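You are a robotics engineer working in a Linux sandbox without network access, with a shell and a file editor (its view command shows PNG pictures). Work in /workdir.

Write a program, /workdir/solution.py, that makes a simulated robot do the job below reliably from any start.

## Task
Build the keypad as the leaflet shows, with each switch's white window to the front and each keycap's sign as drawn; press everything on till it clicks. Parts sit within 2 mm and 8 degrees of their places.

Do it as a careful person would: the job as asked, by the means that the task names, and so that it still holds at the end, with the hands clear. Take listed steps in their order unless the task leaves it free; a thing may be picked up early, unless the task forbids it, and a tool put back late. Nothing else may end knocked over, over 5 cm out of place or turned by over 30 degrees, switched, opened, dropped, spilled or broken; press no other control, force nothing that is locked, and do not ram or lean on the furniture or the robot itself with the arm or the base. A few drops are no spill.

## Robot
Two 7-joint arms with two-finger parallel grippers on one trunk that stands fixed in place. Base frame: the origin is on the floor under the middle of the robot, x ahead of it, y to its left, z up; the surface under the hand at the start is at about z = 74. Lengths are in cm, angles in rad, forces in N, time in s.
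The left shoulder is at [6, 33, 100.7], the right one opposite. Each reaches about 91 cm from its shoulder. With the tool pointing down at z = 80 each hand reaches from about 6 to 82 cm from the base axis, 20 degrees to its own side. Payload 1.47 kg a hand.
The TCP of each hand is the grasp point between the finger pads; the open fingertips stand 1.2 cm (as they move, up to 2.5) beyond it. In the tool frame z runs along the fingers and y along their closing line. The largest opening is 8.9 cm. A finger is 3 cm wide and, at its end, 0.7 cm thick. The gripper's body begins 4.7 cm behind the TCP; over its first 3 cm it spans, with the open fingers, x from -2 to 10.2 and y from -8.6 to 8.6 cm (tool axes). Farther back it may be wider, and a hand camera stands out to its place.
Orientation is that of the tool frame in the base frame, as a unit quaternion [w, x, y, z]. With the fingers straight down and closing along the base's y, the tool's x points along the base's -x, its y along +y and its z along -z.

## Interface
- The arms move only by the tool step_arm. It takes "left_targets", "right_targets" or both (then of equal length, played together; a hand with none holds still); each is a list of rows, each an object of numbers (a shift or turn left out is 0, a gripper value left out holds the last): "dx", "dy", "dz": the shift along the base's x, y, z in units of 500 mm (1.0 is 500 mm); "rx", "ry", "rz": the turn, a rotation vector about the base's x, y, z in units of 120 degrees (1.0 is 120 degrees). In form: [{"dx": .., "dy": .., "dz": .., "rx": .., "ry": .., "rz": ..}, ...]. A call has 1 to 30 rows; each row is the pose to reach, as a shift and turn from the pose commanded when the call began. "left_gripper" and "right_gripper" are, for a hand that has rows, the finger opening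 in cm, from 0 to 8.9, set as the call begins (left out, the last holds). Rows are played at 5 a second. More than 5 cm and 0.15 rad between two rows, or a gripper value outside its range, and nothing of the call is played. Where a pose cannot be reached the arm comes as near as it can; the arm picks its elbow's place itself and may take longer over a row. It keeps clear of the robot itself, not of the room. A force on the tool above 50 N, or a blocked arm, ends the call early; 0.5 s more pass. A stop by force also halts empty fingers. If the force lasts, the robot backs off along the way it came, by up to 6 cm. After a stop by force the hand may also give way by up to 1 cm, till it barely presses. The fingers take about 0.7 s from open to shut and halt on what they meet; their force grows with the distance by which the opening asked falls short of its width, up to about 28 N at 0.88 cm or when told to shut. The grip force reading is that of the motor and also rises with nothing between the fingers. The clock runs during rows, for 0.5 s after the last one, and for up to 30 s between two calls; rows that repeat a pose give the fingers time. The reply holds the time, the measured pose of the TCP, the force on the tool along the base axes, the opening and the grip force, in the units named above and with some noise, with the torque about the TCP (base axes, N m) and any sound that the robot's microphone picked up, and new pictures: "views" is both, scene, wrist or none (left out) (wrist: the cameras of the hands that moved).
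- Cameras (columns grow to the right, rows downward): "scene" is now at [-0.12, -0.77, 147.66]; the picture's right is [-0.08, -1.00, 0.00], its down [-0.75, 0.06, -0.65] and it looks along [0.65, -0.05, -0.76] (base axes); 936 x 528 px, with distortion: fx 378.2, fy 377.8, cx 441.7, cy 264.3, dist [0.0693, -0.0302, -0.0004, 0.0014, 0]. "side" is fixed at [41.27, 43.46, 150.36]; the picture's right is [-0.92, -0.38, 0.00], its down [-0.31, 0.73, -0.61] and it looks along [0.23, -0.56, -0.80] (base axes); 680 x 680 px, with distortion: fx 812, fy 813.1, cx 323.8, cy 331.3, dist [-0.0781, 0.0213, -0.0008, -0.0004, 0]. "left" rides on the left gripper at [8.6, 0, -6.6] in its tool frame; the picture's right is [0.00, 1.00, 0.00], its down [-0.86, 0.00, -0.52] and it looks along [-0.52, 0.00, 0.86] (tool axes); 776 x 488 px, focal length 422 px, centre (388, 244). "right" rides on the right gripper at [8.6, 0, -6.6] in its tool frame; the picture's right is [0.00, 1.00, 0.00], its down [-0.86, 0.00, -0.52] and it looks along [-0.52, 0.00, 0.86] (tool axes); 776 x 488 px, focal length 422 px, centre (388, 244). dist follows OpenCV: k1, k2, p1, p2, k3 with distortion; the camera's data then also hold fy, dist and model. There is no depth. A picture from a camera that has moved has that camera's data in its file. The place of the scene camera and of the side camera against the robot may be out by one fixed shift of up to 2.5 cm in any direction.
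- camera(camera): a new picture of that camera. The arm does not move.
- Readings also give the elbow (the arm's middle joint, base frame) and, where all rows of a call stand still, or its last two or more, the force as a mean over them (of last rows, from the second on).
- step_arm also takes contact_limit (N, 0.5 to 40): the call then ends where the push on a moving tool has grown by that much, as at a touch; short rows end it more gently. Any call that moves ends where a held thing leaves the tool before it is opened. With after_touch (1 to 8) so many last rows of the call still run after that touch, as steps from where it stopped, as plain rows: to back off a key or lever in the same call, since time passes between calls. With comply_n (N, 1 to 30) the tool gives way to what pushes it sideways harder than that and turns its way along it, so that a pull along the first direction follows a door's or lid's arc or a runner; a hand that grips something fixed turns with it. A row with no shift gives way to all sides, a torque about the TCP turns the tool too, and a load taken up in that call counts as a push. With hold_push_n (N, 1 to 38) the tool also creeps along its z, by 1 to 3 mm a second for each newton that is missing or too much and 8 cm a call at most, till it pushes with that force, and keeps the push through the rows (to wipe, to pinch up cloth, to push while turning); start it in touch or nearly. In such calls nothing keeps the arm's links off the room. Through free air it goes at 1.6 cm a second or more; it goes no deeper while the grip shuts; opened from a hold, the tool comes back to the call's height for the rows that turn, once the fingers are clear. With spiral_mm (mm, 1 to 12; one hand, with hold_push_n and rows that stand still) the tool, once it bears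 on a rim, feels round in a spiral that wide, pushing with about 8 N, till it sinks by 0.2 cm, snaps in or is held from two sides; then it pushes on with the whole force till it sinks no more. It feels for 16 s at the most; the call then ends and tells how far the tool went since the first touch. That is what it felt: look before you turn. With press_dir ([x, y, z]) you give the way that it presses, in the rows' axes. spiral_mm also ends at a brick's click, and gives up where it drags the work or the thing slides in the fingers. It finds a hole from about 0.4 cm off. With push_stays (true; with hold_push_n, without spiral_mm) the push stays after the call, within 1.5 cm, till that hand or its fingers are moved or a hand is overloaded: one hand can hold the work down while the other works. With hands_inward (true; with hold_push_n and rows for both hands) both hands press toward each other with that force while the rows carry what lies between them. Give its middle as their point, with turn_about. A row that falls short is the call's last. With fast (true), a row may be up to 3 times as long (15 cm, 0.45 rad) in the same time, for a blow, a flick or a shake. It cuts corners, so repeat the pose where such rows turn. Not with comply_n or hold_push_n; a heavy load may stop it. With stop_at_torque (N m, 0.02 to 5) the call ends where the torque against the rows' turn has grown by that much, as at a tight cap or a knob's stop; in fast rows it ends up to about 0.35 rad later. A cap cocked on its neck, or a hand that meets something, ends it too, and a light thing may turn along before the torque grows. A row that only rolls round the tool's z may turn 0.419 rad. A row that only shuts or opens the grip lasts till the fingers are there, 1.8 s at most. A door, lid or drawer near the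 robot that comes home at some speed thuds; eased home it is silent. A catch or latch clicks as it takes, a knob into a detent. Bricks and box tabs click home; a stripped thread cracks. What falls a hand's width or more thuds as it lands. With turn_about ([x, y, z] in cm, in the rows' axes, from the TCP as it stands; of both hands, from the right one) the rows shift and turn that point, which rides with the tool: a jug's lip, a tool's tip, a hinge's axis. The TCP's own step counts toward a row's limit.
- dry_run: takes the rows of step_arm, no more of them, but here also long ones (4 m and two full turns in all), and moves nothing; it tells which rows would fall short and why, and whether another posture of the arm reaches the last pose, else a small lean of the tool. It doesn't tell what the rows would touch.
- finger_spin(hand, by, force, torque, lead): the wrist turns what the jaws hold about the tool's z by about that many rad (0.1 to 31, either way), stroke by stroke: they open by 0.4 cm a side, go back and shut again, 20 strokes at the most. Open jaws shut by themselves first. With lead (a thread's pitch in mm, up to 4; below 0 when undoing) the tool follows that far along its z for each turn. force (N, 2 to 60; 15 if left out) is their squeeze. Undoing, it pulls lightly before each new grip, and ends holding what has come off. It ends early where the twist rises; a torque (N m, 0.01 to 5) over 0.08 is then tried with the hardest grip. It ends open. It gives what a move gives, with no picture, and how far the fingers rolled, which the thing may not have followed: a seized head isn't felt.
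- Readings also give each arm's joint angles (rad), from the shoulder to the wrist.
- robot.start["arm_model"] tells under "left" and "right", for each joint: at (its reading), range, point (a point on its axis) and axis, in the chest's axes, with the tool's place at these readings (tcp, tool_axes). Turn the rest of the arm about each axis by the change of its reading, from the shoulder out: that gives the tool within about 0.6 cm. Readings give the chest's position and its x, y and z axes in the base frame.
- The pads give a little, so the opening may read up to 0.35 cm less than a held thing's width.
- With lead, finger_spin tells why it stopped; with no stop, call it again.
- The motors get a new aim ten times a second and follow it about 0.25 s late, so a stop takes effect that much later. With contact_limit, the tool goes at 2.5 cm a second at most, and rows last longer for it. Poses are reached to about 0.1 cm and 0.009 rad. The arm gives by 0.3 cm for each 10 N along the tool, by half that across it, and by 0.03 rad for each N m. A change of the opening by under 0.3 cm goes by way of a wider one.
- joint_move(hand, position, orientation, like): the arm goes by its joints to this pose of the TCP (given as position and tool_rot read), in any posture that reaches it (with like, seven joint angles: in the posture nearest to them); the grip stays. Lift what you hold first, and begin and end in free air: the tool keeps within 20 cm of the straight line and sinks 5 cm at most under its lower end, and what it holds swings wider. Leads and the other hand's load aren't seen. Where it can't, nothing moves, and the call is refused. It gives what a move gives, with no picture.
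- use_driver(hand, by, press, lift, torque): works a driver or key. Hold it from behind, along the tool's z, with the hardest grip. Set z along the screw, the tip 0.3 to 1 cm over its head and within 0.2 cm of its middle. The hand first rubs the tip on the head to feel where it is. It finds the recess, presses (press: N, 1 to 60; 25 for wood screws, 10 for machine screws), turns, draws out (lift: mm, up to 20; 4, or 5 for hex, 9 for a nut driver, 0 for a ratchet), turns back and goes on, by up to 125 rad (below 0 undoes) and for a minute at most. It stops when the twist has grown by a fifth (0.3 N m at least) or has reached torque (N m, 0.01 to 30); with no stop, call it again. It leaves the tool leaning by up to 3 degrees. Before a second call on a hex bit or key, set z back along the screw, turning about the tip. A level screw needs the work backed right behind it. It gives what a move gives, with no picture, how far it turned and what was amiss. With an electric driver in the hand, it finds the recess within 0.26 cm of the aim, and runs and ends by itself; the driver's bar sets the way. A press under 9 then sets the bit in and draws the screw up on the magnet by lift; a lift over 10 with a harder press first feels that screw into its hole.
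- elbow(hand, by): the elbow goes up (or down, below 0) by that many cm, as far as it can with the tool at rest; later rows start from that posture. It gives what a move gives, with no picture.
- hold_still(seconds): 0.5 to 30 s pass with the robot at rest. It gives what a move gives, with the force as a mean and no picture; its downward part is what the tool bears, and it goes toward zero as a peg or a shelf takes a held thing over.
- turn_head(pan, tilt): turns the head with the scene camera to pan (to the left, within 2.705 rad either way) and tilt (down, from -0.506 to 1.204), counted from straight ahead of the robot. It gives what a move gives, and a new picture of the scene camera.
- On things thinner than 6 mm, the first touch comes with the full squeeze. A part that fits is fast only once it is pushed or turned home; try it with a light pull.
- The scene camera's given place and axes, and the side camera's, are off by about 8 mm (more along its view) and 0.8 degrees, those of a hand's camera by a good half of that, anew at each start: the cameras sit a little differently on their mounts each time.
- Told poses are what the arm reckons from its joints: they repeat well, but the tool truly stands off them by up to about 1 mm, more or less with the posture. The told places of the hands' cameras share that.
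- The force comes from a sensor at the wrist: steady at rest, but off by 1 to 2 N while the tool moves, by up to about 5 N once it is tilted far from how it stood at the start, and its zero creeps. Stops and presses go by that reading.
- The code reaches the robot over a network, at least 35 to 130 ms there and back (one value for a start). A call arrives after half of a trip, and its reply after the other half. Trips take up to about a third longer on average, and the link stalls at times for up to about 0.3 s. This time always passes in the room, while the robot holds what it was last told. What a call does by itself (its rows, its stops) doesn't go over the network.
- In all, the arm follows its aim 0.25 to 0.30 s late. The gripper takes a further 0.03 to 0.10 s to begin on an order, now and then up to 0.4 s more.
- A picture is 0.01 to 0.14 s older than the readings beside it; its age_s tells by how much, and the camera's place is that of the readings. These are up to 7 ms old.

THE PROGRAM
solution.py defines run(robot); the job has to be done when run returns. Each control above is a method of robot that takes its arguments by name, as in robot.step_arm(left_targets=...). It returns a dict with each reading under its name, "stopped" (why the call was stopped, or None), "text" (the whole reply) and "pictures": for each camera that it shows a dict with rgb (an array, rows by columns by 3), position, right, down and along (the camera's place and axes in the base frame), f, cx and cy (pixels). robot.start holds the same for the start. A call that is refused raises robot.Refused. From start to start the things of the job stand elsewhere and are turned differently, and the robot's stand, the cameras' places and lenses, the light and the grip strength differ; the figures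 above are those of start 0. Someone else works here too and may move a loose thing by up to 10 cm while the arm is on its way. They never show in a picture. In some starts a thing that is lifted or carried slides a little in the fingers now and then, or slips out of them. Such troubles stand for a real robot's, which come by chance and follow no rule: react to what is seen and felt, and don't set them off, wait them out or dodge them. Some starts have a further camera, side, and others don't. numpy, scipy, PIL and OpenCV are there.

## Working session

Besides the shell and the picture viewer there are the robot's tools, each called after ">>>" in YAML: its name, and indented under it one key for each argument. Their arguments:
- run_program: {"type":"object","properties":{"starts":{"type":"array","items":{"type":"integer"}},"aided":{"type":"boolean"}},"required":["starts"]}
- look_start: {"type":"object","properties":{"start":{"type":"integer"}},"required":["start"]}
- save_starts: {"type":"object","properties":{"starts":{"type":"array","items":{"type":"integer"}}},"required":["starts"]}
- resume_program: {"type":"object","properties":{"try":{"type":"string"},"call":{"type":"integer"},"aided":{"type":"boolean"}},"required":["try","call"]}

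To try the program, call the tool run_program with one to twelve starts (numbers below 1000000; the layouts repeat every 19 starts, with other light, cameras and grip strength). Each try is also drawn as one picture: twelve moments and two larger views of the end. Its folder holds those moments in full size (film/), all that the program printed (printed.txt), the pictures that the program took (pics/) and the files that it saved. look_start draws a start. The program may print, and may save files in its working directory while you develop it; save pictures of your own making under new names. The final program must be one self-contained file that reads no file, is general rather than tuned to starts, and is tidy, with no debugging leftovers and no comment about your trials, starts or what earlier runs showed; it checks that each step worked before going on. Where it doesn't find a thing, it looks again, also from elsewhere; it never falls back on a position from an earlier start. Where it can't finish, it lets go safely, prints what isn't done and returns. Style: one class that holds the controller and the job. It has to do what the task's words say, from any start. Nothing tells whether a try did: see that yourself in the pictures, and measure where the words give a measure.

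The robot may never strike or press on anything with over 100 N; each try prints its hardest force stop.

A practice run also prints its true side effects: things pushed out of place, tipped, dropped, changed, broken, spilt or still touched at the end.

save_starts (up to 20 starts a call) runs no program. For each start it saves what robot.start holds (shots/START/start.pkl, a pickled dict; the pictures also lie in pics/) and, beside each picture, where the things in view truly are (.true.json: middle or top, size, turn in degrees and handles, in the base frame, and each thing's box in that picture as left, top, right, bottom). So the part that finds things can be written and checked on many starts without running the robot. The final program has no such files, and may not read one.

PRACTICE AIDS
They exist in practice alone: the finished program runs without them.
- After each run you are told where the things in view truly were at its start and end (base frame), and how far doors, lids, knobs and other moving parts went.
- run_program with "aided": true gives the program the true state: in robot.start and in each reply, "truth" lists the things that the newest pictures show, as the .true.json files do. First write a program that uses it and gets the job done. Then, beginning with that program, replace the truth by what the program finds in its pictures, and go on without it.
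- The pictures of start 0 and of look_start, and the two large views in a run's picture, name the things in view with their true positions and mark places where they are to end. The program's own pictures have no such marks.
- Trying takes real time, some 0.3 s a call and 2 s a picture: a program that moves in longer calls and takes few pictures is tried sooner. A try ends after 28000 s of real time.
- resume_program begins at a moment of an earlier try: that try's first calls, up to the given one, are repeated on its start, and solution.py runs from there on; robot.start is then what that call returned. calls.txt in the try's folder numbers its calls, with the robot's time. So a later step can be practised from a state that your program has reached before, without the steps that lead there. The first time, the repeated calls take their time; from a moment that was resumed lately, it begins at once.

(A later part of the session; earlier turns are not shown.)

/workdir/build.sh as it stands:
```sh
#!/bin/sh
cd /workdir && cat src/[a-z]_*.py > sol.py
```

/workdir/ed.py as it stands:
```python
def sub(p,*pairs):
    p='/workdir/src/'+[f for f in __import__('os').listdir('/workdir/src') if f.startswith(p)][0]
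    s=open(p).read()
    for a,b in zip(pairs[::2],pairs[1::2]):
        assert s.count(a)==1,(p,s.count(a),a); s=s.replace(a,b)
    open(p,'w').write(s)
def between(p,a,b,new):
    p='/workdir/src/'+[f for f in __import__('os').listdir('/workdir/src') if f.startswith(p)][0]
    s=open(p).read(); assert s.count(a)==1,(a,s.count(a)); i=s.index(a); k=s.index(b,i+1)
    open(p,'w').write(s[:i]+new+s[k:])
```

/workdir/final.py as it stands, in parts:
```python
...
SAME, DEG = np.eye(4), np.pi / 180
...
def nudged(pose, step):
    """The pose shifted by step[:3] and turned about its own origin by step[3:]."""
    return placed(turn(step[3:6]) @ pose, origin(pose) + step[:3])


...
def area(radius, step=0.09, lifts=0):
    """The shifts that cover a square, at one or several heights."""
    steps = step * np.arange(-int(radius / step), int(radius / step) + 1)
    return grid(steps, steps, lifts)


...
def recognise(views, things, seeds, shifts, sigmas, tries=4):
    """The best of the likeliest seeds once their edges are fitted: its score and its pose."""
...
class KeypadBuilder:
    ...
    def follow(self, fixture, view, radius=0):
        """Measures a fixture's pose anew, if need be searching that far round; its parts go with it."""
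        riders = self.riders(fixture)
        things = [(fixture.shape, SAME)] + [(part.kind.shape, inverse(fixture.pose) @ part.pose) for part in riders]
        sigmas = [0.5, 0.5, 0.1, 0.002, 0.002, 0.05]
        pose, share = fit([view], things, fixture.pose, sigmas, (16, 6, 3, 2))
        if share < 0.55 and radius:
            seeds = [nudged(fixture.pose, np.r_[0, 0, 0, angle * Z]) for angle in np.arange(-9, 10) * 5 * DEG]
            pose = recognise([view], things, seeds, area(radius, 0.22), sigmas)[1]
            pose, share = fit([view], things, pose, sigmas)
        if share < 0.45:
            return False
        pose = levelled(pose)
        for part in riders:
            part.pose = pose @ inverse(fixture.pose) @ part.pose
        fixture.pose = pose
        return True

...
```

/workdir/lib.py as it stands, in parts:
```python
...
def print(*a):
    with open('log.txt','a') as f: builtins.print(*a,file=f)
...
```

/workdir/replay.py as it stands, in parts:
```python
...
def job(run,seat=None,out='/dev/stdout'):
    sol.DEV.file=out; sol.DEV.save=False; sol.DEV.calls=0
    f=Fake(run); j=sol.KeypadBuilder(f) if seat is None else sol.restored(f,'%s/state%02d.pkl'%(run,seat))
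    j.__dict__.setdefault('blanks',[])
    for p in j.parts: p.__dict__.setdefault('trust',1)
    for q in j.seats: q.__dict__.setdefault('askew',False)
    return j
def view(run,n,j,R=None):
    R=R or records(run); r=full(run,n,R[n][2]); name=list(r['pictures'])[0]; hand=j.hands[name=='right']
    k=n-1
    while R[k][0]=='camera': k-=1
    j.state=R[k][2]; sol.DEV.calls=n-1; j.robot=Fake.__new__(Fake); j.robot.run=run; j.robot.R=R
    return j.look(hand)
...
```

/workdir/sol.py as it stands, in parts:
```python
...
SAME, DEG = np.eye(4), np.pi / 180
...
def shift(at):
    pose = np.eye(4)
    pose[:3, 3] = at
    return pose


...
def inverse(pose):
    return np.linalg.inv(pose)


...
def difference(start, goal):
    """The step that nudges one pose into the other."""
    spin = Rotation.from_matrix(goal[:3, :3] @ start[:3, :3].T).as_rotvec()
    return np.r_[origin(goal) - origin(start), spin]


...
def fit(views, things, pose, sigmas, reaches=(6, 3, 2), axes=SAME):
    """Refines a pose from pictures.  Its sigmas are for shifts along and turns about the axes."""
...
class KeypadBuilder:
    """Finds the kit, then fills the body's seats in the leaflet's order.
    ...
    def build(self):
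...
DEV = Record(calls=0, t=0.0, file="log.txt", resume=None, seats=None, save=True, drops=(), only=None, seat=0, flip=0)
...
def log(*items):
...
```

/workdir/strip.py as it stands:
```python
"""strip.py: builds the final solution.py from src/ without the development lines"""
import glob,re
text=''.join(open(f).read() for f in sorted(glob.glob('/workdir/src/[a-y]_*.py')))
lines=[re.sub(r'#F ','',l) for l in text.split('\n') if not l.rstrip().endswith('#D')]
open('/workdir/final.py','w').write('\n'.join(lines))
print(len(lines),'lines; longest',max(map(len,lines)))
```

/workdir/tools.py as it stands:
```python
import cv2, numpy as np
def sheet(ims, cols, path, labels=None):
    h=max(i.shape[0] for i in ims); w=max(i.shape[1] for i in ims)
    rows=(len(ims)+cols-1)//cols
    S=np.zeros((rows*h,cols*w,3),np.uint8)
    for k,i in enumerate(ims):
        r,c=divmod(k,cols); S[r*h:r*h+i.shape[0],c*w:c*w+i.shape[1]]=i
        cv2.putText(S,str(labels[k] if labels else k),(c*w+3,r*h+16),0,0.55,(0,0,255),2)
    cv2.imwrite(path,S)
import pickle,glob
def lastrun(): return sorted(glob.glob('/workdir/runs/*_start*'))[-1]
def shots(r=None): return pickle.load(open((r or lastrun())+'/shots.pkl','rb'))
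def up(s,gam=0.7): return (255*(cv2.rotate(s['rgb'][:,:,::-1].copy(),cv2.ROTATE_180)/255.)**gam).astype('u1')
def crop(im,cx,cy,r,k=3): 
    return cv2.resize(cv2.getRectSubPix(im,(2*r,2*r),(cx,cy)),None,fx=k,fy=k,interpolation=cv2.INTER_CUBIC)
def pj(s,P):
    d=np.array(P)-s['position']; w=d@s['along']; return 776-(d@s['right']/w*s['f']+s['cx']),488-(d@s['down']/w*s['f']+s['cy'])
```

```bash
cd /workdir && for s in 51 53; do echo "=== $s"; grep -v "stops so far" runs/019_start$s/log.txt | grep -E "calibrated|^ +[0-9]+ +[0-9.]+ body|fixture|follow body|plan|CLICK" | cut -c1-150 | head -75; done
```

```text
=== 51
  18   13.7 body 0.86 [59.91 -3.21 76.51 0.000 0.000 -0.002]
  23   23.6 calibrated left [0.83 -0.25 -0.61 0.005 0.008 0.001] [59.77 -3.02 76.45 -0.000 -0.000 -0.000] [0.90 0.90 0.88 0.90 0.84 0.82 0.86 0.87]
  28   33.7 calibrated right [0.18 0.46 0.71 0.001 0.002 -0.007] [59.71 -3.07 76.35 -0.000 -0.000 -0.001] [0.89 0.91 0.88 0.92 0.79 0.77 0.78 0.75]
  28   33.7 fixture 0.78 [58.80 13.69 75.71 -0.000 -0.000 -3.14]
  28   33.7 fixture 0.91 [69.26 15.98 75.64 0.000 0.000 0.001]
  28   33.7 plan switch left cost 1.30 from [61.78 15.30 75.71] 0.02 to [59.94 1.75 76.40] 0.00 leans 0.02 0.00 own 0.81
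  38   65.0    follow body [0.05 0.03 0.02 -0.000 -0.000 0.000] 0.85
  44   69.9       press [-0.02 0.02 0.03 -0.002 -0.005 -0.006] [0.80 -0.20 3.50] CLICK
  47   73.0 plan switch left cost 1.43 from [61.79 18.55 75.76] 0.02 to [59.99 -0.31 76.42] 0.00 leans 0.02 0.00 own 0.87
  56   86.5    follow body [-0.02 0.06 0.01 -0.000 -0.000 0.001] 0.90
  62   91.6       press [-0.05 0.03 -0.03 -0.006 -0.003 0.005] [-0.30 -0.20 3.80] CLICK
  65   95.2 plan switch left cost 1.43 from [55.77 15.36 75.75] 0.01 to [59.97 -2.35 76.44] 0.00 leans 0.01 0.00 own 0.87
  74  105.6    follow body [0.01 0.04 -0.04 -0.000 -0.000 -0.000] 0.83
  80  111.0       press [-0.05 -0.02 0.00 -0.003 -0.004 0.000] [-1.80 0.10 3.90] CLICK
  83  114.4 plan switch left cost 1.43 from [61.80 12.17 75.73] 0.01 to [59.98 -4.41 76.40] 0.00 leans 0.01 0.00 own 0.87
  92  124.9    follow body [-0.00 -0.01 0.07 0.000 -0.000 0.000] 0.85
  99  130.8       press [-0.08 0.02 -0.07 -0.000 -0.010 0.001] [-1.80 0.60 7.30] CLICK
 102  133.9 plan switch left cost 1.31 from [55.76 12.17 75.71] 0.02 to [55.97 1.87 76.47] 0.00 leans 0.02 0.00 own 0.81
 111  146.0    follow body [0.04 -0.10 -0.02 0.001 -0.000 -0.000] 0.77
 117  151.2       press [-0.02 0.01 0.00 -0.005 0.002 0.002] [-2.30 1.90 4.90] CLICK
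 120  154.2 plan switch left cost 1.43 from [61.78 8.94 75.70] 0.01 to [56.01 -0.32 76.44] 0.00 leans 0.01 0.00 own 0.87
 129  166.5    follow body [-0.02 0.10 0.01 -0.001 0.001 0.001] 0.84
 135  172.4       press [-0.06 0.02 -0.03 -0.002 0.003 0.006] [-0.70 -1.20 4.70] CLICK
 138  175.9 plan switch left cost 1.44 from [55.76 8.95 75.77] 0.01 to [55.99 -2.33 76.45] 0.00 leans 0.01 0.00 own 0.87
 147  185.3    follow body [-0.03 -0.04 -0.02 -0.001 0.001 -0.001] 0.81
 153  190.5       press [-0.01 0.03 0.03 -0.004 -0.004 -0.002] [-0.40 1.60 5.80] CLICK
 156  194.0 plan switch left cost 1.62 from [55.76 18.58 75.72] 0.03 to [55.96 -4.47 76.43] 0.00 leans 0.03 0.00 own 0.87
 167  209.2    follow body [-0.07 -0.06 -0.08 0.001 0.001 -0.000] 0.84
 173  214.5       press [0.04 -0.02 0.09 0.000 -0.002 -0.002] [-0.40 -0.40 5.40] CLICK
 181  231.0    follow body [0.05 0.10 0.07 -0.000 0.000 -0.002] 0.73
 183  234.9 plan screen left cost 5.13 from [73.64 4.47 75.22] 25.46 to [50.87 5.70 75.17] 26.57 leans 19.54 18.43 own 0.48
 208  281.5    follow body [0.03 -0.07 0.13 -0.000 -0.001 0.003] 0.83
 208  281.5 plan screen left cost 1.49 from [50.88 5.73 75.25] 25.93 to [63.86 -1.32 76.55] 0.00 leans 25.93 0.00 own 0.68
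 218  308.4    follow body [0.00 -0.01 -0.06 0.001 0.001 -0.001] 0.88
 225  316.1       press [-0.07 0.01 0.01 -0.001 -0.007 -0.000] [-0.30 0.90 6.00] CLICK
 228  319.1 plan red keycap left cost 0.87 from [53.78 -13.04 74.70] 0.01 to [59.97 -4.50 77.09] 0.00 leans 0.01 0.00 own 0.68
 237  331.6    follow body [0.03 0.07 0.04 0.000 -0.000 -0.000] 0.82
 243  336.9       press [-0.07 0.01 -0.19 0.004 0.005 0.002] [-5.30 2.70 3.80] CLICK
 246  340.3 plan purple keycap right cost 1.16 from [61.16 -19.18 74.70] 0.04 to [60.00 -2.33 77.13] 0.00 leans 0.04 0.00 own 0.87
 257  359.4    follow body [-0.09 0.17 -0.16 -0.000 -0.000 -0.001] 0.38
 260  364.6    follow body [-0.19 -0.17 -0.25 -0.000 0.000 -0.001] 0.80
 262  366.0    follow body [0.04 0.05 0.03 -0.000 0.000 -0.001] 0.79
 280  388.4    follow body [-0.03 -0.04 0.06 0.001 0.001 -0.002] 0.72
 280  388.4 plan purple keycap left cost 1.41 from [51.46 -13.52 74.68] 0.72 to [59.83 -2.50 76.97] 0.00 leans 0.72 0.00 own 1.03
 292  418.2    follow body [0.13 0.20 0.08 0.000 0.000 0.004] 0.83
 297  422.6       press [-0.00 -0.02 -0.04 -0.001 -0.006 0.002] [-1.10 -0.10 2.10] CLICK
 300  425.6 plan green keycap right cost 1.31 from [52.65 -23.29 74.70] 0.03 to [59.95 -0.20 77.05] 0.00 leans 0.03 0.00 own 1.03
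 312  458.8    follow body [-0.08 -0.19 -0.09 -0.000 0.000 -0.001] 0.87
 314  461.2    follow body [-0.05 0.06 -0.10 -0.000 0.001 -0.001] 0.84
 314  461.2 plan green keycap right cost 1.16 from [56.69 -28.42 74.70] 0.03 to [59.83 -0.33 76.86] 0.00 leans 0.03 0.00 own 0.87
 323  475.1    follow body [0.06 -0.08 0.07 -0.000 0.001 0.001] 0.80
 328  479.5       press [-0.04 0.02 0.05 0.000 0.002 -0.004] [-1.40 -0.20 2.30] CLICK
 331  483.0 plan blue keycap right cost 1.25 from [57.61 -23.25 74.70] 0.05 to [59.89 1.69 76.94] 0.00 leans 0.05 0.00 own 1.03
 340  494.0    follow body [0.00 -0.01 0.02 0.000 0.000 0.002] 0.77
 345  498.5       press [-0.09 0.11 0.01 0.000 0.001 0.007] [-2.30 0.90 3.00] CLICK
 348  501.5 plan pink keycap right cost 0.91 from [57.60 -19.05 74.70] 0.04 to [55.90 -4.62 76.96] 0.00 leans 0.04 0.00 own 0.68
 357  512.0    follow body [0.02 0.01 0.01 -0.001 -0.001 -0.002] 0.84
 363  517.1       press [-0.13 0.04 -0.02 0.005 -0.003 0.005] [-0.40 0.80 4.40] CLICK
 366  520.6 plan orange keycap right cost 1.26 from [52.63 -19.07 74.69] 0.11 to [55.92 -2.51 76.97] 0.00 leans 0.11 0.00 own 1.03
 375  530.7    follow body [-0.04 -0.03 -0.02 -0.002 -0.000 0.001] 0.85
 380  535.2       press [-0.03 0.06 -0.01 0.000 -0.000 -0.002] [-3.10 0.00 2.50] CLICK
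 383  538.6 plan yellow keycap right cost 1.15 from [62.59 -14.88 74.69] 0.05 to [55.88 -0.45 76.95] 0.00 leans 0.05 0.00 own 0.87
 392  551.9    follow body [0.02 0.04 -0.00 -0.001 -0.001 -0.001] 0.83
 397  556.4       press [-0.07 0.01 -0.02 0.003 0.002 0.000] [-2.00 -1.30 2.20] CLICK
 400  559.9 plan white keycap right cost 1.27 from [57.60 -14.86 74.71] 0.03 to [55.90 1.70 76.95] 0.00 leans 0.03 0.00 own 1.03
 409  570.0    follow body [-0.00 -0.03 0.01 -0.001 -0.001 -0.001] 0.80
 414  574.4       press [-0.07 0.06 0.00 0.003 0.001 -0.003] [-1.80 1.50 2.40] CLICK
 417  577.4 plan knob right cost 0.51 from [44.63 -21.32 74.00] 0.20 to [59.91 -7.93 76.63] 0.00 leans 0.20 0.00 own 0.42
 426  591.5    follow body [0.00 0.06 -0.05 -0.000 -0.000 -0.001] 0.89
 434  598.3       press [-0.04 -0.09 -0.07 -0.001 -0.003 -0.000] [0.20 0.50 4.10] CLICK
 437  601.7 plan knob right cost 0.64 from [72.02 -26.57 74.71] 0.31 to [55.91 -7.87 76.58] 0.00 leans 0.31 0.00 own 0.46
 447  615.1    follow body [-0.00 -0.06 -0.01 -0.001 0.001 0.001] 0.88
 454  621.2       press [-0.05 0.04 0.12 0.003 0.002 -0.002] [-2.10 -0.20 4.60] CLICK
 459  628.5    follow body [-0.02 0.04 0.06 -0.001 -0.000 0.001] 0.91
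=== 53
  18   15.0 body 0.81 [60.14 -3.03 76.23 0.000 0.000 0.005]
  23   25.7 calibrated left [0.18 -0.62 0.51 0.008 0.001 0.006] [59.79 -2.90 76.31 0.000 0.000 0.002] [0.75 0.74 0.77 0.73 0.79 0.78 0.80 0.78]
  28   35.9 calibrated right [0.35 -0.17 -0.23 -0.009 -0.008 0.006] [59.70 -3.03 76.33 -0.000 0.000 0.002] [0.81 0.82 0.76 0.86 0.80 0.75 0.79 0.75]
  28   35.9 fixture 0.76 [58.77 13.79 75.70 -0.000 -0.000 -3.14]
  28   35.9 fixture 0.88 [69.28 16.08 75.62 0.000 0.000 0.003]
  28   35.9 plan switch left cost 1.31 from [55.77 12.17 75.70] 0.01 to [59.94 1.83 76.32] 0.00 leans 0.01 0.00 own 0.81
  38   73.0    follow body [0.06 0.03 0.01 0.000 -0.000 0.000] 0.79
  44   78.2       press [-0.04 0.02 0.06 -0.001 -0.002 0.002] [-1.50 0.10 4.00] CLICK
  47   82.0 plan switch left cost 1.43 from [55.88 15.44 75.66] 0.01 to [60.00 -0.24 76.33] 0.00 leans 0.01 0.00 own 0.87
  56   94.6    follow body [0.00 0.08 0.04 0.001 -0.000 0.001] 0.78
  61   99.3       press [-0.09 0.00 0.01 -0.002 -0.007 0.003] [0.40 -0.90 0.90] CLICK
  64  102.4 plan switch left cost 1.43 from [61.80 18.61 75.71] 0.02 to [60.01 -2.25 76.37] 0.00 leans 0.02 0.00 own 0.87
  75  115.2    follow body [0.01 -0.00 0.01 0.001 -0.000 -0.001] 0.69
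  81  120.7       press [-0.14 0.05 0.00 -0.007 -0.008 -0.001] [1.10 -1.30 4.60] CLICK
  84  123.8 plan switch left cost 1.44 from [61.77 12.20 75.68] 0.02 to [60.02 -4.36 76.38] 0.00 leans 0.02 0.00 own 0.87
  93  135.1    follow body [-0.10 0.06 -0.03 0.001 -0.000 0.003] 0.65
  99  140.6       press [-0.03 -0.03 0.04 -0.002 0.000 0.001] [0.00 -0.70 4.80] CLICK
 102  143.7 plan switch right cost 1.26 from [55.83 9.01 75.70] 0.01 to [55.89 1.99 76.35] 0.00 leans 0.01 0.00 own 0.81
 112  157.8    follow body [-0.01 -0.19 0.06 0.000 0.000 -0.002] 0.66
 118  163.6       press [0.00 0.05 -0.00 0.001 -0.003 -0.001] [1.50 1.20 3.10] CLICK
 121  166.7 plan switch left cost 1.44 from [61.72 8.95 75.73] 0.02 to [55.89 -0.29 76.41] 0.00 leans 0.02 0.00 own 0.87
 132  181.5    follow body [0.06 0.18 -0.04 -0.000 0.001 0.003] 0.75
 138  187.2       press [-0.06 0.03 -0.01 0.002 -0.004 0.007] [-1.10 1.20 5.00] CLICK
 141  190.3 plan switch left cost 1.50 from [61.79 15.41 75.69] 0.02 to [55.96 -2.23 76.36] 0.00 leans 0.02 0.00 own 0.87
 150  204.0    follow body [0.02 -0.02 0.04 0.000 0.001 -0.002] 0.72
 156  209.7       press [-0.09 0.02 -0.01 -0.002 -0.009 -0.001] [0.60 -1.10 3.80] CLICK
 159  213.2 plan switch left cost 1.62 from [55.64 18.63 75.66] 0.01 to [55.99 -4.34 76.40] 0.00 leans 0.01 0.00 own 0.87
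 168  226.7    follow body [-0.10 -0.06 -0.01 0.001 0.001 -0.001] 0.80
 174  232.2       press [0.04 -0.08 -0.03 0.002 0.004 -0.006] [-1.10 -0.90 5.10] CLICK
 184  252.7 plan screen left cost 1.61 from [48.07 17.01 75.10] 25.95 to [63.78 -1.21 76.39] 0.00 leans 25.95 0.00 own 0.70
 194  277.6    follow body [0.07 -0.02 -0.01 0.001 0.000 -0.001] 0.82
 201  284.1       press [0.00 0.05 -0.00 -0.003 0.002 -0.003] [0.60 -0.70 3.40] CLICK
 204  287.6 plan red keycap right cost 0.90 from [52.85 -14.76 74.61] 0.01 to [59.96 -4.40 76.98] 0.00 leans 0.01 0.00 own 0.68
 214  301.5    follow body [-0.06 -0.11 0.05 0.001 0.000 -0.002] 0.75
 220  306.9       press [-0.03 -0.04 -0.17 0.001 0.002 0.004] [-2.60 -0.90 3.90] CLICK
 223  310.7 plan purple keycap right cost 1.37 from [62.79 -19.04 74.62] 0.02 to [59.89 -2.41 77.03] 0.00 leans 0.02 0.00 own 1.03
 232  323.9    follow body [0.01 -0.00 0.01 0.000 0.000 0.001] 0.72
 238  329.3       press [-0.04 0.01 -0.16 -0.002 0.003 0.003] [-2.20 -1.40 3.80] CLICK
 241  332.8 plan green keycap right cost 1.26 from [52.74 -23.28 74.62] 0.01 to [59.90 -0.31 77.04] 0.00 leans 0.01 0.00 own 1.03
 250  344.0    follow body [0.01 0.00 -0.05 0.001 0.000 0.001] 0.72
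 256  349.6       press [-0.06 -0.16 -0.22 -0.000 -0.007 -0.002] [1.10 -0.30 2.70] CLICK
 259  352.8 plan blue keycap right cost 1.25 from [57.79 -23.29 74.62] 0.03 to [59.90 1.79 76.99] 0.00 leans 0.03 0.00 own 1.03
 269  365.1    follow body [-0.00 -0.06 -0.04 0.000 0.001 0.003] 0.69
 274  369.8       press [-0.03 0.04 -0.07 0.003 0.002 0.001] [-0.50 0.90 2.30] CLICK
 277  372.9 plan pink keycap right cost 0.91 from [57.75 -19.08 74.62] 0.03 to [55.91 -4.59 76.96] 0.00 leans 0.03 0.00 own 0.68
 286  383.6    follow body [-0.02 0.07 0.03 0.001 -0.000 -0.004] 0.79
 291  388.2       press [-0.00 0.02 -0.10 -0.005 0.002 -0.004] [0.60 -0.80 -0.80] CLICK
 294  391.3 plan orange keycap right cost 1.25 from [52.77 -19.09 74.62] 0.03 to [55.89 -2.41 76.99] 0.00 leans 0.03 0.00 own 1.03
 303  402.1    follow body [0.04 0.00 -0.01 0.000 -0.000 -0.000] 0.77
 308  406.7       press [-0.04 -0.02 -0.07 -0.000 0.001 -0.002] [-1.10 -1.10 2.40] CLICK
 311  409.8 plan yellow keycap right cost 1.24 from [64.87 -13.25 74.62] 0.01 to [55.92 -0.30 76.98] 0.00 leans 0.01 0.00 own 1.03
 320  420.6    follow body [-0.04 -0.01 -0.03 -0.000 0.000 -0.000] 0.74
 326  426.2       press [-0.05 -0.08 -0.15 0.001 -0.001 0.006] [-0.40 -1.30 4.10] CLICK
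 329  429.2 plan white keycap right cost 1.27 from [57.86 -14.76 74.62] 0.01 to [55.88 1.79 76.95] 0.00 leans 0.01 0.00 own 1.03
 338  440.0    follow body [0.02 0.05 0.05 -0.000 0.000 -0.003] 0.74
 343  444.5       press [-0.02 -0.02 -0.08 -0.004 0.001 0.003] [-1.60 -0.80 1.30] CLICK
 346  447.8 plan knob right cost 0.51 from [69.56 -27.79 74.62] 0.05 to [59.90 -7.76 76.67] 0.00 leans 0.05 0.00 own 0.42
 353  460.1    follow body [-0.01 -0.01 0.03 -0.000 0.000 0.000] 0.85
 361  472.3 plan knob right cost 0.42 from [69.41 -27.67 74.79] 2.38 to [59.89 -7.77 76.70] 0.00 leans 2.38 0.00 own 0.26
 371  497.5    follow body [-0.03 0.03 -0.01 0.000 -0.000 0.000] 0.87
 379  504.6       press [0.00 -0.01 -0.06 -0.000 -0.002 -0.005] [0.10 -0.50 3.80] CLICK
 382  507.7 plan knob right cost 0.64 from [48.03 -26.53 74.62] 0.05 to [55.86 -7.74 76.69] 0.00 leans 0.05 0.00 own 0.46
 391  520.1    follow body [0.00 -0.04 -0.05 0.001 0.001 -0.001] 0.82
 400  528.2       press [-0.12 -0.07 -0.17 0.004 -0.002 -0.001] [0.70 -0.60 3.50] CLICK
 405  536.0    follow body [-0.00 0.06 0.05 -0.000 0.000 -0.000] 0.86
```

```bash
cd /workdir && cat replay.py && cat t_crop.py && ls runs/019_start51 runs/019_start51/pics | head -60
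```

```text
"""replay.py RUN [seat]: runs sol offline on the recorded replies"""
import sys,pickle,cv2,os,glob,numpy as np
import sol
def records(run):
    R={}
    with open(run+'/rec.pkl','rb') as f:
        while True:
            try: r=pickle.load(f)
            except EOFError: return R
            R[r[0]]=r[1:]
import functools
@functools.cache
def names(run):
    files=sorted((int(os.path.basename(f).split('_')[0]),f) for f in glob.glob(run+'/pics/*.png')); first=[n for n,f in files if n==files[0][0] and len([1 for m,_ in files if m==n])>1]
    return dict(zip([n for n,r in records(run).items() if r[0]=='camera'],[f for n,f in files[len(first):]]))
def full(run,n,reply):
    return {**reply,'pictures':{c:{**p,'rgb':cv2.imread(names(run).get(n) or '%s/pics/000_%s.png'%(run,c))[:,:,::-1].copy()} for c,p in reply['pictures'].items()}}
class Fake:
    Refused=KeyError
    def __init__(s,run): s.run=run; s.R=records(run); s.start=full(run,0,s.R[0][2]) if 0 in s.R else None
    def __getattr__(s,control):
        def call(**a):
            sol.DEV.calls+=1; n=sol.DEV.calls
            if n not in s.R or s.R[n][0]!=control: raise SystemError('diverged at %d'%n)
            sol.DEV.t=s.R[n][2].get('t',sol.DEV.t)
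            return full(s.run,n,s.R[n][2])
        return call
def job(run,seat=None,out='/dev/stdout'):
    sol.DEV.file=out; sol.DEV.save=False; sol.DEV.calls=0
    f=Fake(run); j=sol.KeypadBuilder(f) if seat is None else sol.restored(f,'%s/state%02d.pkl'%(run,seat))
    j.__dict__.setdefault('blanks',[])
    for p in j.parts: p.__dict__.setdefault('trust',1)
    for q in j.seats: q.__dict__.setdefault('askew',False)
    return j
def view(run,n,j,R=None):
    R=R or records(run); r=full(run,n,R[n][2]); name=list(r['pictures'])[0]; hand=j.hands[name=='right']
    k=n-1
    while R[k][0]=='camera': k-=1
    j.state=R[k][2]; sol.DEV.calls=n-1; j.robot=Fake.__new__(Fake); j.robot.run=run; j.robot.R=R
    return j.look(hand)
if __name__=='__main__':
    j=job(sys.argv[1],int(sys.argv[2]) if len(sys.argv)>2 and sys.argv[2]!='-' else None)
    if len(sys.argv)>3: sol.DEV.seats=int(sys.argv[3])
    try: j.build()
    except SystemError as e: print(e)
"""t_crop.py RUN SEAT x,y,z R OUT n n n...: crops round a point in these calls' pictures (nearest camera call <= n)"""
import sys,replay,numpy as np,cv2
from sol import *
from tools import sheet
run,seat,at,R,out=sys.argv[1:6]; run='runs/'+run; at=np.array(eval(at)); R=float(R)
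j=replay.job(run,int(seat),'/dev/null'); Rr=replay.records(run); ims=[]; labs=[]
for n in map(int,sys.argv[6:]):
    while Rr[n][0]!='camera': n-=1
    v=replay.view(run,n,j,Rr); c=project(v,at); d=length(at-origin(v.pose)); r=R*v.f/d; k=150/r
    im=cv2.warpAffine(v.rgb[:,:,::-1].copy(),np.array([[k,0,150-k*c[0]],[0,k,150-k*c[1]]]),(300,300),flags=cv2.INTER_CUBIC)
    ims.append(cv2.rotate((255*np.clip(im/255,0,1)**.6).astype('u1'),cv2.ROTATE_180)); labs.append('%d d%.0f'%(n,d))
sheet(ims,5,'v/'+out,labs)
runs/019_start51:
calls.txt
film
film.png
log.txt
pics
printed.txt
rec.pkl
solution.py
state00.pkl
state01.pkl
state02.pkl
state03.pkl
state04.pkl
state05.pkl
state06.pkl
state07.pkl
state08.pkl
state09.pkl
state10.pkl
state11.pkl
state12.pkl
state13.pkl
state14.pkl
state15.pkl
state16.pkl
state17.pkl
state18.pkl

runs/019_start51/pics:
000_left.json
000_left.png
000_right.json
000_right.png
000_scene.json
000_scene.png
000_side.json
000_side.png
003_left.json
003_left.png
005_left.json
005_left.png
008_left.json
008_left.png
010_left.json
010_left.png
013_right.json
013_right.png
015_right.json
015_right.png
018_right.json
018_right.png
020_right.json
020_right.png
024_left.json
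024_left.png
027_left.json
027_left.png
031_right.json
031_right.png
```

```bash
cd /workdir && cat > t_f51.py <<'EOF'
import replay,numpy as np,cv2,sol
from sol import *
np.set_printoptions(precision=3,suppress=True,linewidth=170)
run='runs/019_start51'
j=replay.job(run,10)
orig=KeypadBuilder.follow
class Stop(BaseException): pass
def spy(self,fixture,view,radius=0):
    if sol.DEV.calls==257:
        riders=self.riders(fixture)
        things=[(fixture.shape,SAME)]+[(p.kind.shape,inverse(fixture.pose)@p.pose) for p in riders]
        pose=fixture.pose
        print(difference(SAME,pose))
        for k in range(4):
            pose,share=fit([view],things,pose,[0.5,0.5,0.1,0.002,0.002,0.05],(16,6,3,2)); print(difference(fixture.pose,pose),share)
        for sz in (0.2,0.3):
          for dz in (0,-0.1,-0.2,-0.3):
            pose,share=fit([view],things,shift(dz*Z)@fixture.pose,[0.5,0.5,sz,0.002,0.002,0.05],(16,6,3,2)); print(sz,dz,difference(fixture.pose,pose),share)
        for reaches in ((16,6,3,3,2),(16,8,6,4,3,2),(16,6,3,2,2,2)):
            pose,share=fit([view],things,fixture.pose,[0.5,0.5,0.1,0.002,0.002,0.05],reaches); print(reaches,difference(fixture.pose,pose),share)
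        im=np.clip(view.rgb,0,255).astype('u1')[:,:,::-1].copy(); im[view.hidden>0]//=2
        cv2.imwrite('v/f51.png',cv2.rotate(im,cv2.ROTATE_180))
        raise Stop
    return orig(self,fixture,view,radius)
KeypadBuilder.follow=spy
try: j.build()
except Stop: pass
EOF
python t_f51.py | tail -20
```

```text
 250  349.5    seen 0.92 [0.01 -0.05 -0.01 -0.001 0.000 -0.014]
 252  352.0       settle [-0.07 0.04 -0.04 -0.003 -0.002 0.004]
 253  353.0    gripped 1.76 [0.10 0.30 0.80] [-0.09 0.05 -0.02 -0.003 -0.002 0.004]
 257  359.4    in hand 0.93 [-0.03 -0.00 -0.01 0.004 0.010 -0.001] w 1.76
[59.797 -2.932 76.529  0.     0.     0.002]
[-0.091  0.183 -0.148 -0.    -0.    -0.001] 0.3899664673985591
[-0.092  0.179 -0.154 -0.    -0.    -0.001] 0.3823094208435415
[-0.092  0.181 -0.155 -0.    -0.    -0.001] 0.37834544638056017
[-0.092  0.183 -0.154  0.    -0.    -0.001] 0.3771716532935457
0.2 0 [-0.092  0.181 -0.153  0.    -0.    -0.001] 0.3846317005316336
0.2 -0.1 [-0.094 -0.16  -0.142 -0.001  0.    -0.001] 0.8084304371355815
0.2 -0.2 [-0.094 -0.16  -0.142 -0.001  0.    -0.001] 0.8076431386897319
0.2 -0.3 [-0.094 -0.16  -0.143 -0.001  0.    -0.001] 0.8096680329869028
0.3 0 [-0.092  0.18  -0.154  0.    -0.    -0.001] 0.38416133545216763
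0.3 -0.1 [-0.094 -0.16  -0.142 -0.001  0.    -0.001] 0.8078217982663723
0.3 -0.2 [-0.094 -0.16  -0.142 -0.001  0.    -0.001] 0.8089926551552984
0.3 -0.3 [-0.094 -0.16  -0.142 -0.001  0.    -0.001] 0.8102846925148273
(16, 6, 3, 3, 2) [-0.092  0.182 -0.149 -0.    -0.    -0.001] 0.3874696798118443
(16, 8, 6, 4, 3, 2) [-0.091  0.187 -0.149 -0.    -0.    -0.001] 0.3838921965414734
(16, 6, 3, 2, 2, 2) [-0.091  0.181 -0.148 -0.    -0.    -0.001] 0.3891483922624798
```

View /workdir/v/f51.png

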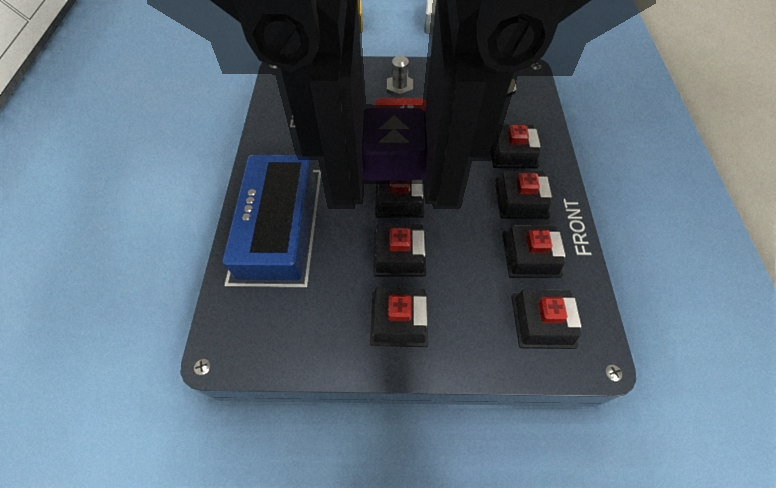

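```bash
cd /workdir && nproc && grep -h "follow body" runs/01[789]_*/log.txt | awk '{print int($NF*20)/20}' | sort -n | uniq -c; grep -h "follow tray" runs/01[789]_*/log.txt | awk '{print int($NF*20)/20}' | sort -n | uniq -c
cat > t_multi2.py <<'EOF'
import sys,replay,numpy as np,cv2,sol,time
from sol import *
cv2.setNumThreads(1)
np.set_printoptions(precision=2,suppress=True,linewidth=170)
run='runs/'+sys.argv[1]
j=replay.job(run,0,'/dev/null')
orig=KeypadBuilder.follow
N=[0,0,0]
def spy(self,fixture,view,radius=0):
    riders=self.riders(fixture)
    things=[(fixture.shape,SAME)]+[(p.kind.shape,inverse(fixture.pose)@p.pose) for p in riders]
    S=[0.5,0.5,0.1,0.002,0.002,0.05]
    t=time.process_time()
    pose,share=fit([view],things,fixture.pose,S,(16,6,3,2))
    N[1]+=time.process_time()-t; N[0]+=1
    if share<0.75:
        alts=[fit([view],things,shift(w)@fixture.pose,S,(6,3,2)) for w in (.25*X,-.25*X,.25*Y,-.25*Y,.15*Z,-.15*Z)]
        k=int(np.argmax([a[1] for a in alts])); d=difference(pose,alts[k][0])
        if alts[k][1]>share+0.04: print(sys.argv[1],sol.DEV.calls,'body' if fixture is self.body else 'tray','%.2f -> %.2f'%(share,alts[k][1]),k,d[:3],flush=True)
    return orig(self,fixture,view,radius)
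KeypadBuilder.follow=spy
try: j.build()
except SystemError as e: print(sys.argv[1],e)
print(sys.argv[1],'follows',N[0],'t/fit %.2f'%(N[1]/N[0]))
EOF
ls runs | grep -E "^01[89]_" | OMP_NUM_THREADS=1 timeout 560 xargs -P $(nproc) -n 1 python t_multi2.py 2>&1 | grep -v -E "keypad is built|looking again"
```

```text
2
      1 0.1
      1 0.35
      1 0.5
      3 0.55
      2 0.6
     16 0.65
     55 0.7
    147 0.75
    268 0.8
    190 0.85
     53 0.9
      4 0.4
      2 0.5
      7 0.55
     17 0.6
     25 0.65
     46 0.7
     60 0.75
     63 0.8
     80 0.85
     72 0.9
     77 0.95
     11 1
018_start28 95 body 0.43 -> 0.85 3 [-0.  -0.2 -0. ]
018_start28 diverged at 208
018_start28 follows 17 t/fit 0.10
018_start27 follows 33 t/fit 0.11
018_start31 follows 34 t/fit 0.11
018_start33 128 tray 0.67 -> 0.73 1 [-0.01  0.01 -0.03]
018_start33 follows 30 t/fit 0.10
018_start32 follows 48 t/fit 0.08
018_start34 follows 36 t/fit 0.09
018_start39 follows 33 t/fit 0.11
018_start40 follows 35 t/fit 0.09
018_start42 follows 34 t/fit 0.09
018_start44 follows 32 t/fit 0.11
018_start45 diverged at 163
018_start45 follows 26 t/fit 0.07
019_start46 follows 30 t/fit 0.10
018_start54 follows 37 t/fit 0.08
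019_start48 diverged at 31
Traceback (most recent call last):
  File "/workdir/t_multi2.py", line 24, in <module>
    print(sys.argv[1],'follows',N[0],'t/fit %.2f'%(N[1]/N[0]))
                                                   ~~~~^~~~~
ZeroDivisionError: division by zero
019_start47 follows 46 t/fit 0.10
019_start50 diverged at 31
Traceback (most recent call last):
  File "/workdir/t_multi2.py", line 24, in <module>
    print(sys.argv[1],'follows',N[0],'t/fit %.2f'%(N[1]/N[0]))
                                                   ~~~~^~~~~
ZeroDivisionError: division by zero
019_start49 follows 35 t/fit 0.11
019_start51 257 body 0.39 -> 0.81 4 [-0.   -0.34  0.01]
019_start51 follows 45 t/fit 0.11
019_start52 follows 43 t/fit 0.09
019_start55 follows 34 t/fit 0.10
019_start53 follows 36 t/fit 0.10
019_start56 182 tray 0.68 -> 0.76 5 [-0.06  0.03 -0.07]
019_start57 follows 32 t/fit 0.11
019_start56 follows 36 t/fit 0.11
019_start58 follows 35 t/fit 0.11
```

```bash
cd /workdir && python - <<'EOF'
from ed import *
sub('f','''        pose, share = fit([view], things, fixture.pose, sigmas, (16, 6, 3, 2))
        if share < 0.55 and radius:
            seeds = [nudged(fixture.pose, np.r_[0, 0, 0, angle * Z]) for angle in np.arange(-9, 10) * 5 * DEG]
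            pose = recognise([view], things, seeds, area(radius, 0.22), sigmas)[1]
            pose, share = fit([view], things, pose, sigmas)
''','''        pose, share = fit([view], things, fixture.pose, sigmas, (16, 6, 3, 2))
        if share < 0.62:
            starts = [shift(0.25 * way) @ fixture.pose for way in (X, -X, Y, -Y, 0.6 * Z, -0.6 * Z)]
            if share < 0.55 and radius:
                seeds = [nudged(fixture.pose, np.r_[0, 0, 0, angle * Z]) for angle in np.arange(-9, 10) * 5 * DEG]
                starts.append(recognise([view], things, seeds, area(radius, 0.22), sigmas)[1])
            fits = [(pose, share)] + [fit([view], things, start, sigmas) for start in starts]
            pose, share = max(fits, key=itemgetter(1))
''')
EOF
./build.sh && python replay.py runs/019_start51 10 11 | grep -A3 "in hand" | head -8; python replay.py runs/018_start28 3 5 | grep "follow body" ; python strip.py; python -m pyflakes final.py; python -m pycodestyle --max-line-length=120 final.py | head; awk 'length>116{print FILENAME": "FNR": "length}' final.py
```

```text
 257  359.4    in hand 0.93 [-0.03 -0.00 -0.01 0.004 0.010 -0.001] w 1.76
 257  359.4    follow body [-0.09 -0.16 -0.13 -0.001 0.000 -0.001] 0.81
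 258  361.4       press [0.08 0.06 4.01 0.012 0.002 0.008] [0.10 0.10 -0.30] 
 259  364.6       press [-1.39 -0.83 11.03 0.14 0.14 1.47] [0.40 0.00 -0.10] 
  95  138.6    follow body [-0.11 -0.18 -0.07 0.003 -0.000 -0.003] 0.85
 114  163.0    follow body [0.17 0.14 0.04 0.000 -0.000 0.001] 0.78
1724 lines; longest 125
final.py: 208: 118
final.py: 443: 119
final.py: 533: 118
final.py: 1268: 120
final.py: 1333: 121
final.py: 1335: 124
final.py: 1377: 125
final.py: 1388: 122
final.py: 1411: 121
final.py: 1662: 117
python3.13: No module named pyflakes
python3.13: No module named pycodestyle
```

```bash
cd /workdir && cat > t_lint.py <<'EOF'
import ast,re,sys
src=open('final.py').read(); tree=ast.parse(src)
loads={}
for n in ast.walk(tree):
    if isinstance(n,ast.Name) and isinstance(n.ctx,ast.Load): loads[n.id]=loads.get(n.id,0)+1
    if isinstance(n,ast.Attribute) and isinstance(n.ctx,ast.Load): loads['.'+n.attr]=loads.get('.'+n.attr,0)+1
for n in tree.body:
    names=[]
    if isinstance(n,(ast.FunctionDef,ast.ClassDef)): names=[n.name]
    elif isinstance(n,ast.Assign): names=[x.id for t in n.targets for x in ast.walk(t) if isinstance(x,ast.Name)]
    elif isinstance(n,(ast.Import,ast.ImportFrom)): names=[a.asname or a.name for a in n.names]
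    for name in names:
        if name not in loads: print('unused global',name)
    if isinstance(n,ast.ClassDef):
        for m in n.body:
            if isinstance(m,ast.FunctionDef) and '.'+m.name not in loads: print('unused method',m.name)
for f in ast.walk(tree):
    if isinstance(f,ast.FunctionDef):
        st={x.id for x in ast.walk(f) if isinstance(x,ast.Name) and isinstance(x.ctx,ast.Store)}|{a.arg for a in f.args.args}
        ld={x.id for x in ast.walk(f) if isinstance(x,ast.Name) and isinstance(x.ctx,ast.Load)}
        for name in st-ld-{'_','self'}: print('unused local',f.name,name)
        if f.end_lineno-f.lineno>40: print('long',f.name,f.end_lineno-f.lineno)
for n in ast.walk(tree):
    if isinstance(n,ast.Call) and getattr(n.func,'id','')=='Record':
        for k in n.keywords:
            if k.arg and '.'+k.arg not in loads: print('unused field',k.arg)
import builtins
defined={x.id for x in ast.walk(tree) if isinstance(x,ast.Name) and isinstance(x.ctx,ast.Store)}|{x.arg for x in ast.walk(tree) if isinstance(x,ast.arg)}|{x.name for x in ast.walk(tree) if isinstance(x,(ast.FunctionDef,ast.ClassDef,ast.ExceptHandler))}|{a.asname or a.name for n in ast.walk(tree) if isinstance(n,(ast.Import,ast.ImportFrom)) for a in n.names}|set(dir(builtins))
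print('undefined',[k for k in loads if k[0]!='.' and k not in defined])
print(re.findall(r'.*\b(?:log|DEV|open|pickle|truth|checkpoint)\(.*',src.replace('np.log(','')))
EOF
python t_lint.py; awk 'length>116{print FNR": "$0}' final.py; grep -n "#" final.py
```

```text
unused method __init__
unused global run
long edge_profiles 54
unused local survey shares
undefined []
[]
208:     hollows = [(outline(0.75, 0.75, 0), shade), (outline(0.45, 0.45, 0.13), colour), (outline(0.3, 0.3, 0.13), shade)]
443:     x, shares = align([(view, things) for view in views], poses_of, [*sigmas, *[0.05] * 3 * (len(views) - 1)], reaches)
533:     found = [(total.max() / len(views), shift(shifts[np.argmax(total)]) @ seed) for total, seed in zip(totals, seeds)]
1268:                 score, pose = identify([view], kind, turned_about([SAME], at, 1 if kind is KNOBS else 24), kind.sliding)
1333:         spots = spots[(spots[:, 2] > room[cells(spots)]) & (spots[:, 2] < highest[cells(spots)]) & self.is_vacant(spots)]
1335:             score, part.pose = identify(views, part.kind, turned_about(part.kind.any_way, at, 16), TUMBLING, spots - at, 16)
1377:                 place.costs = grasp_costs(kind.grips, place.pose, heights, steepest) + self.bad_experience(place.pose, tools)
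1388:                 return Record(part=source.part, hand=self.hands[arm], grip=grips[grasp], grasp=source.turn @ tools[grasp],
1411:         return np.r_[spots[np.argmin(np.maximum(reach - 66, 0) - 3 * np.minimum(room.ravel(), 4.5) + 0.01 * reach)], mat]
1662:         self.review(np.r_[moved(tool, 2.4 * Z)[:2], TABLE + 1.5], 24, 0.6 + 0.7 * ((len(self.failed_tools) - 1) % 3))
24:# ---------------------------------------------------------------- poses
87:# ---------------------------------------------------------------- models
142:# ---------------------------------------------------------------- the kit
143:# A part's x points to the back of the keypad, its y to the left and its z up.
158:# The leaflet's keycaps, back row then front row, from the left: colour, sign, its way, ink.
230:# A finger's z points outward from its pad and its y from the tip toward the wrist.
277:# ---------------------------------------------------------------- pictures
278:# A view is a picture with its camera: rgb, focal length f, centre, pose, and the fingers in it.
447:# ---------------------------------------------------------------- finding things
709:# ---------------------------------------------------------------- room, reach and grasps
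710:# The room is a map of heights.  Arrays of tool poses are judged all at once.
957:# ---------------------------------------------------------------- the robot
964:# How well a part's pose is known: roughly, from one clear view of it upright, from three sides.
990:    # ------------------------------------------------------------ moving
1083:    # ------------------------------------------------------------ seeing
1357:    # ------------------------------------------------------------ planning
1423:    # ------------------------------------------------------------ handling
1595:    # ------------------------------------------------------------ the job
```

```bash
cd /workdir && grep -h calibrated runs/01[1-9]_*/log.txt | sed 's/.*\[\(.*\)\]$/\1/' | awk '{m=1; for(i=1;i<=4;i++) if($i<m) m=$i; f=1; for(i=5;i<=8;i++) if($i<f) f=$i; print m, f}' | sort -n | head -8; echo; grep -h calibrated runs/01[1-9]_*/log.txt | sed 's/.*\[\(.*\)\]$/\1/' | awk '{f=1; for(i=5;i<=8;i++) if($i<f) f=$i; print f}' | sort -n | head -5; echo; grep -hE "^ +[0-9]+ +[0-9.]+ body" runs/01[1-9]_*/log.txt | awk '{print $4}' | sort -n | head -5;  echo; grep -hE "^ +[0-9]+ +[0-9.]+ fixture" runs/01[1-9]_*/log.txt | awk '{print $4}' | sort -n | head -8
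```

```text
0.72 0.76
0.73 0.78
0.74 0.70
0.76 0.75
0.77 0.76
0.77 0.78
0.77 0.79
0.77 0.79

0.69
0.69
0.69
0.69
0.70

0.79
0.80
0.80
0.80
0.81

0.73
0.73
0.75
0.76
0.76
0.76
0.76
0.76
```

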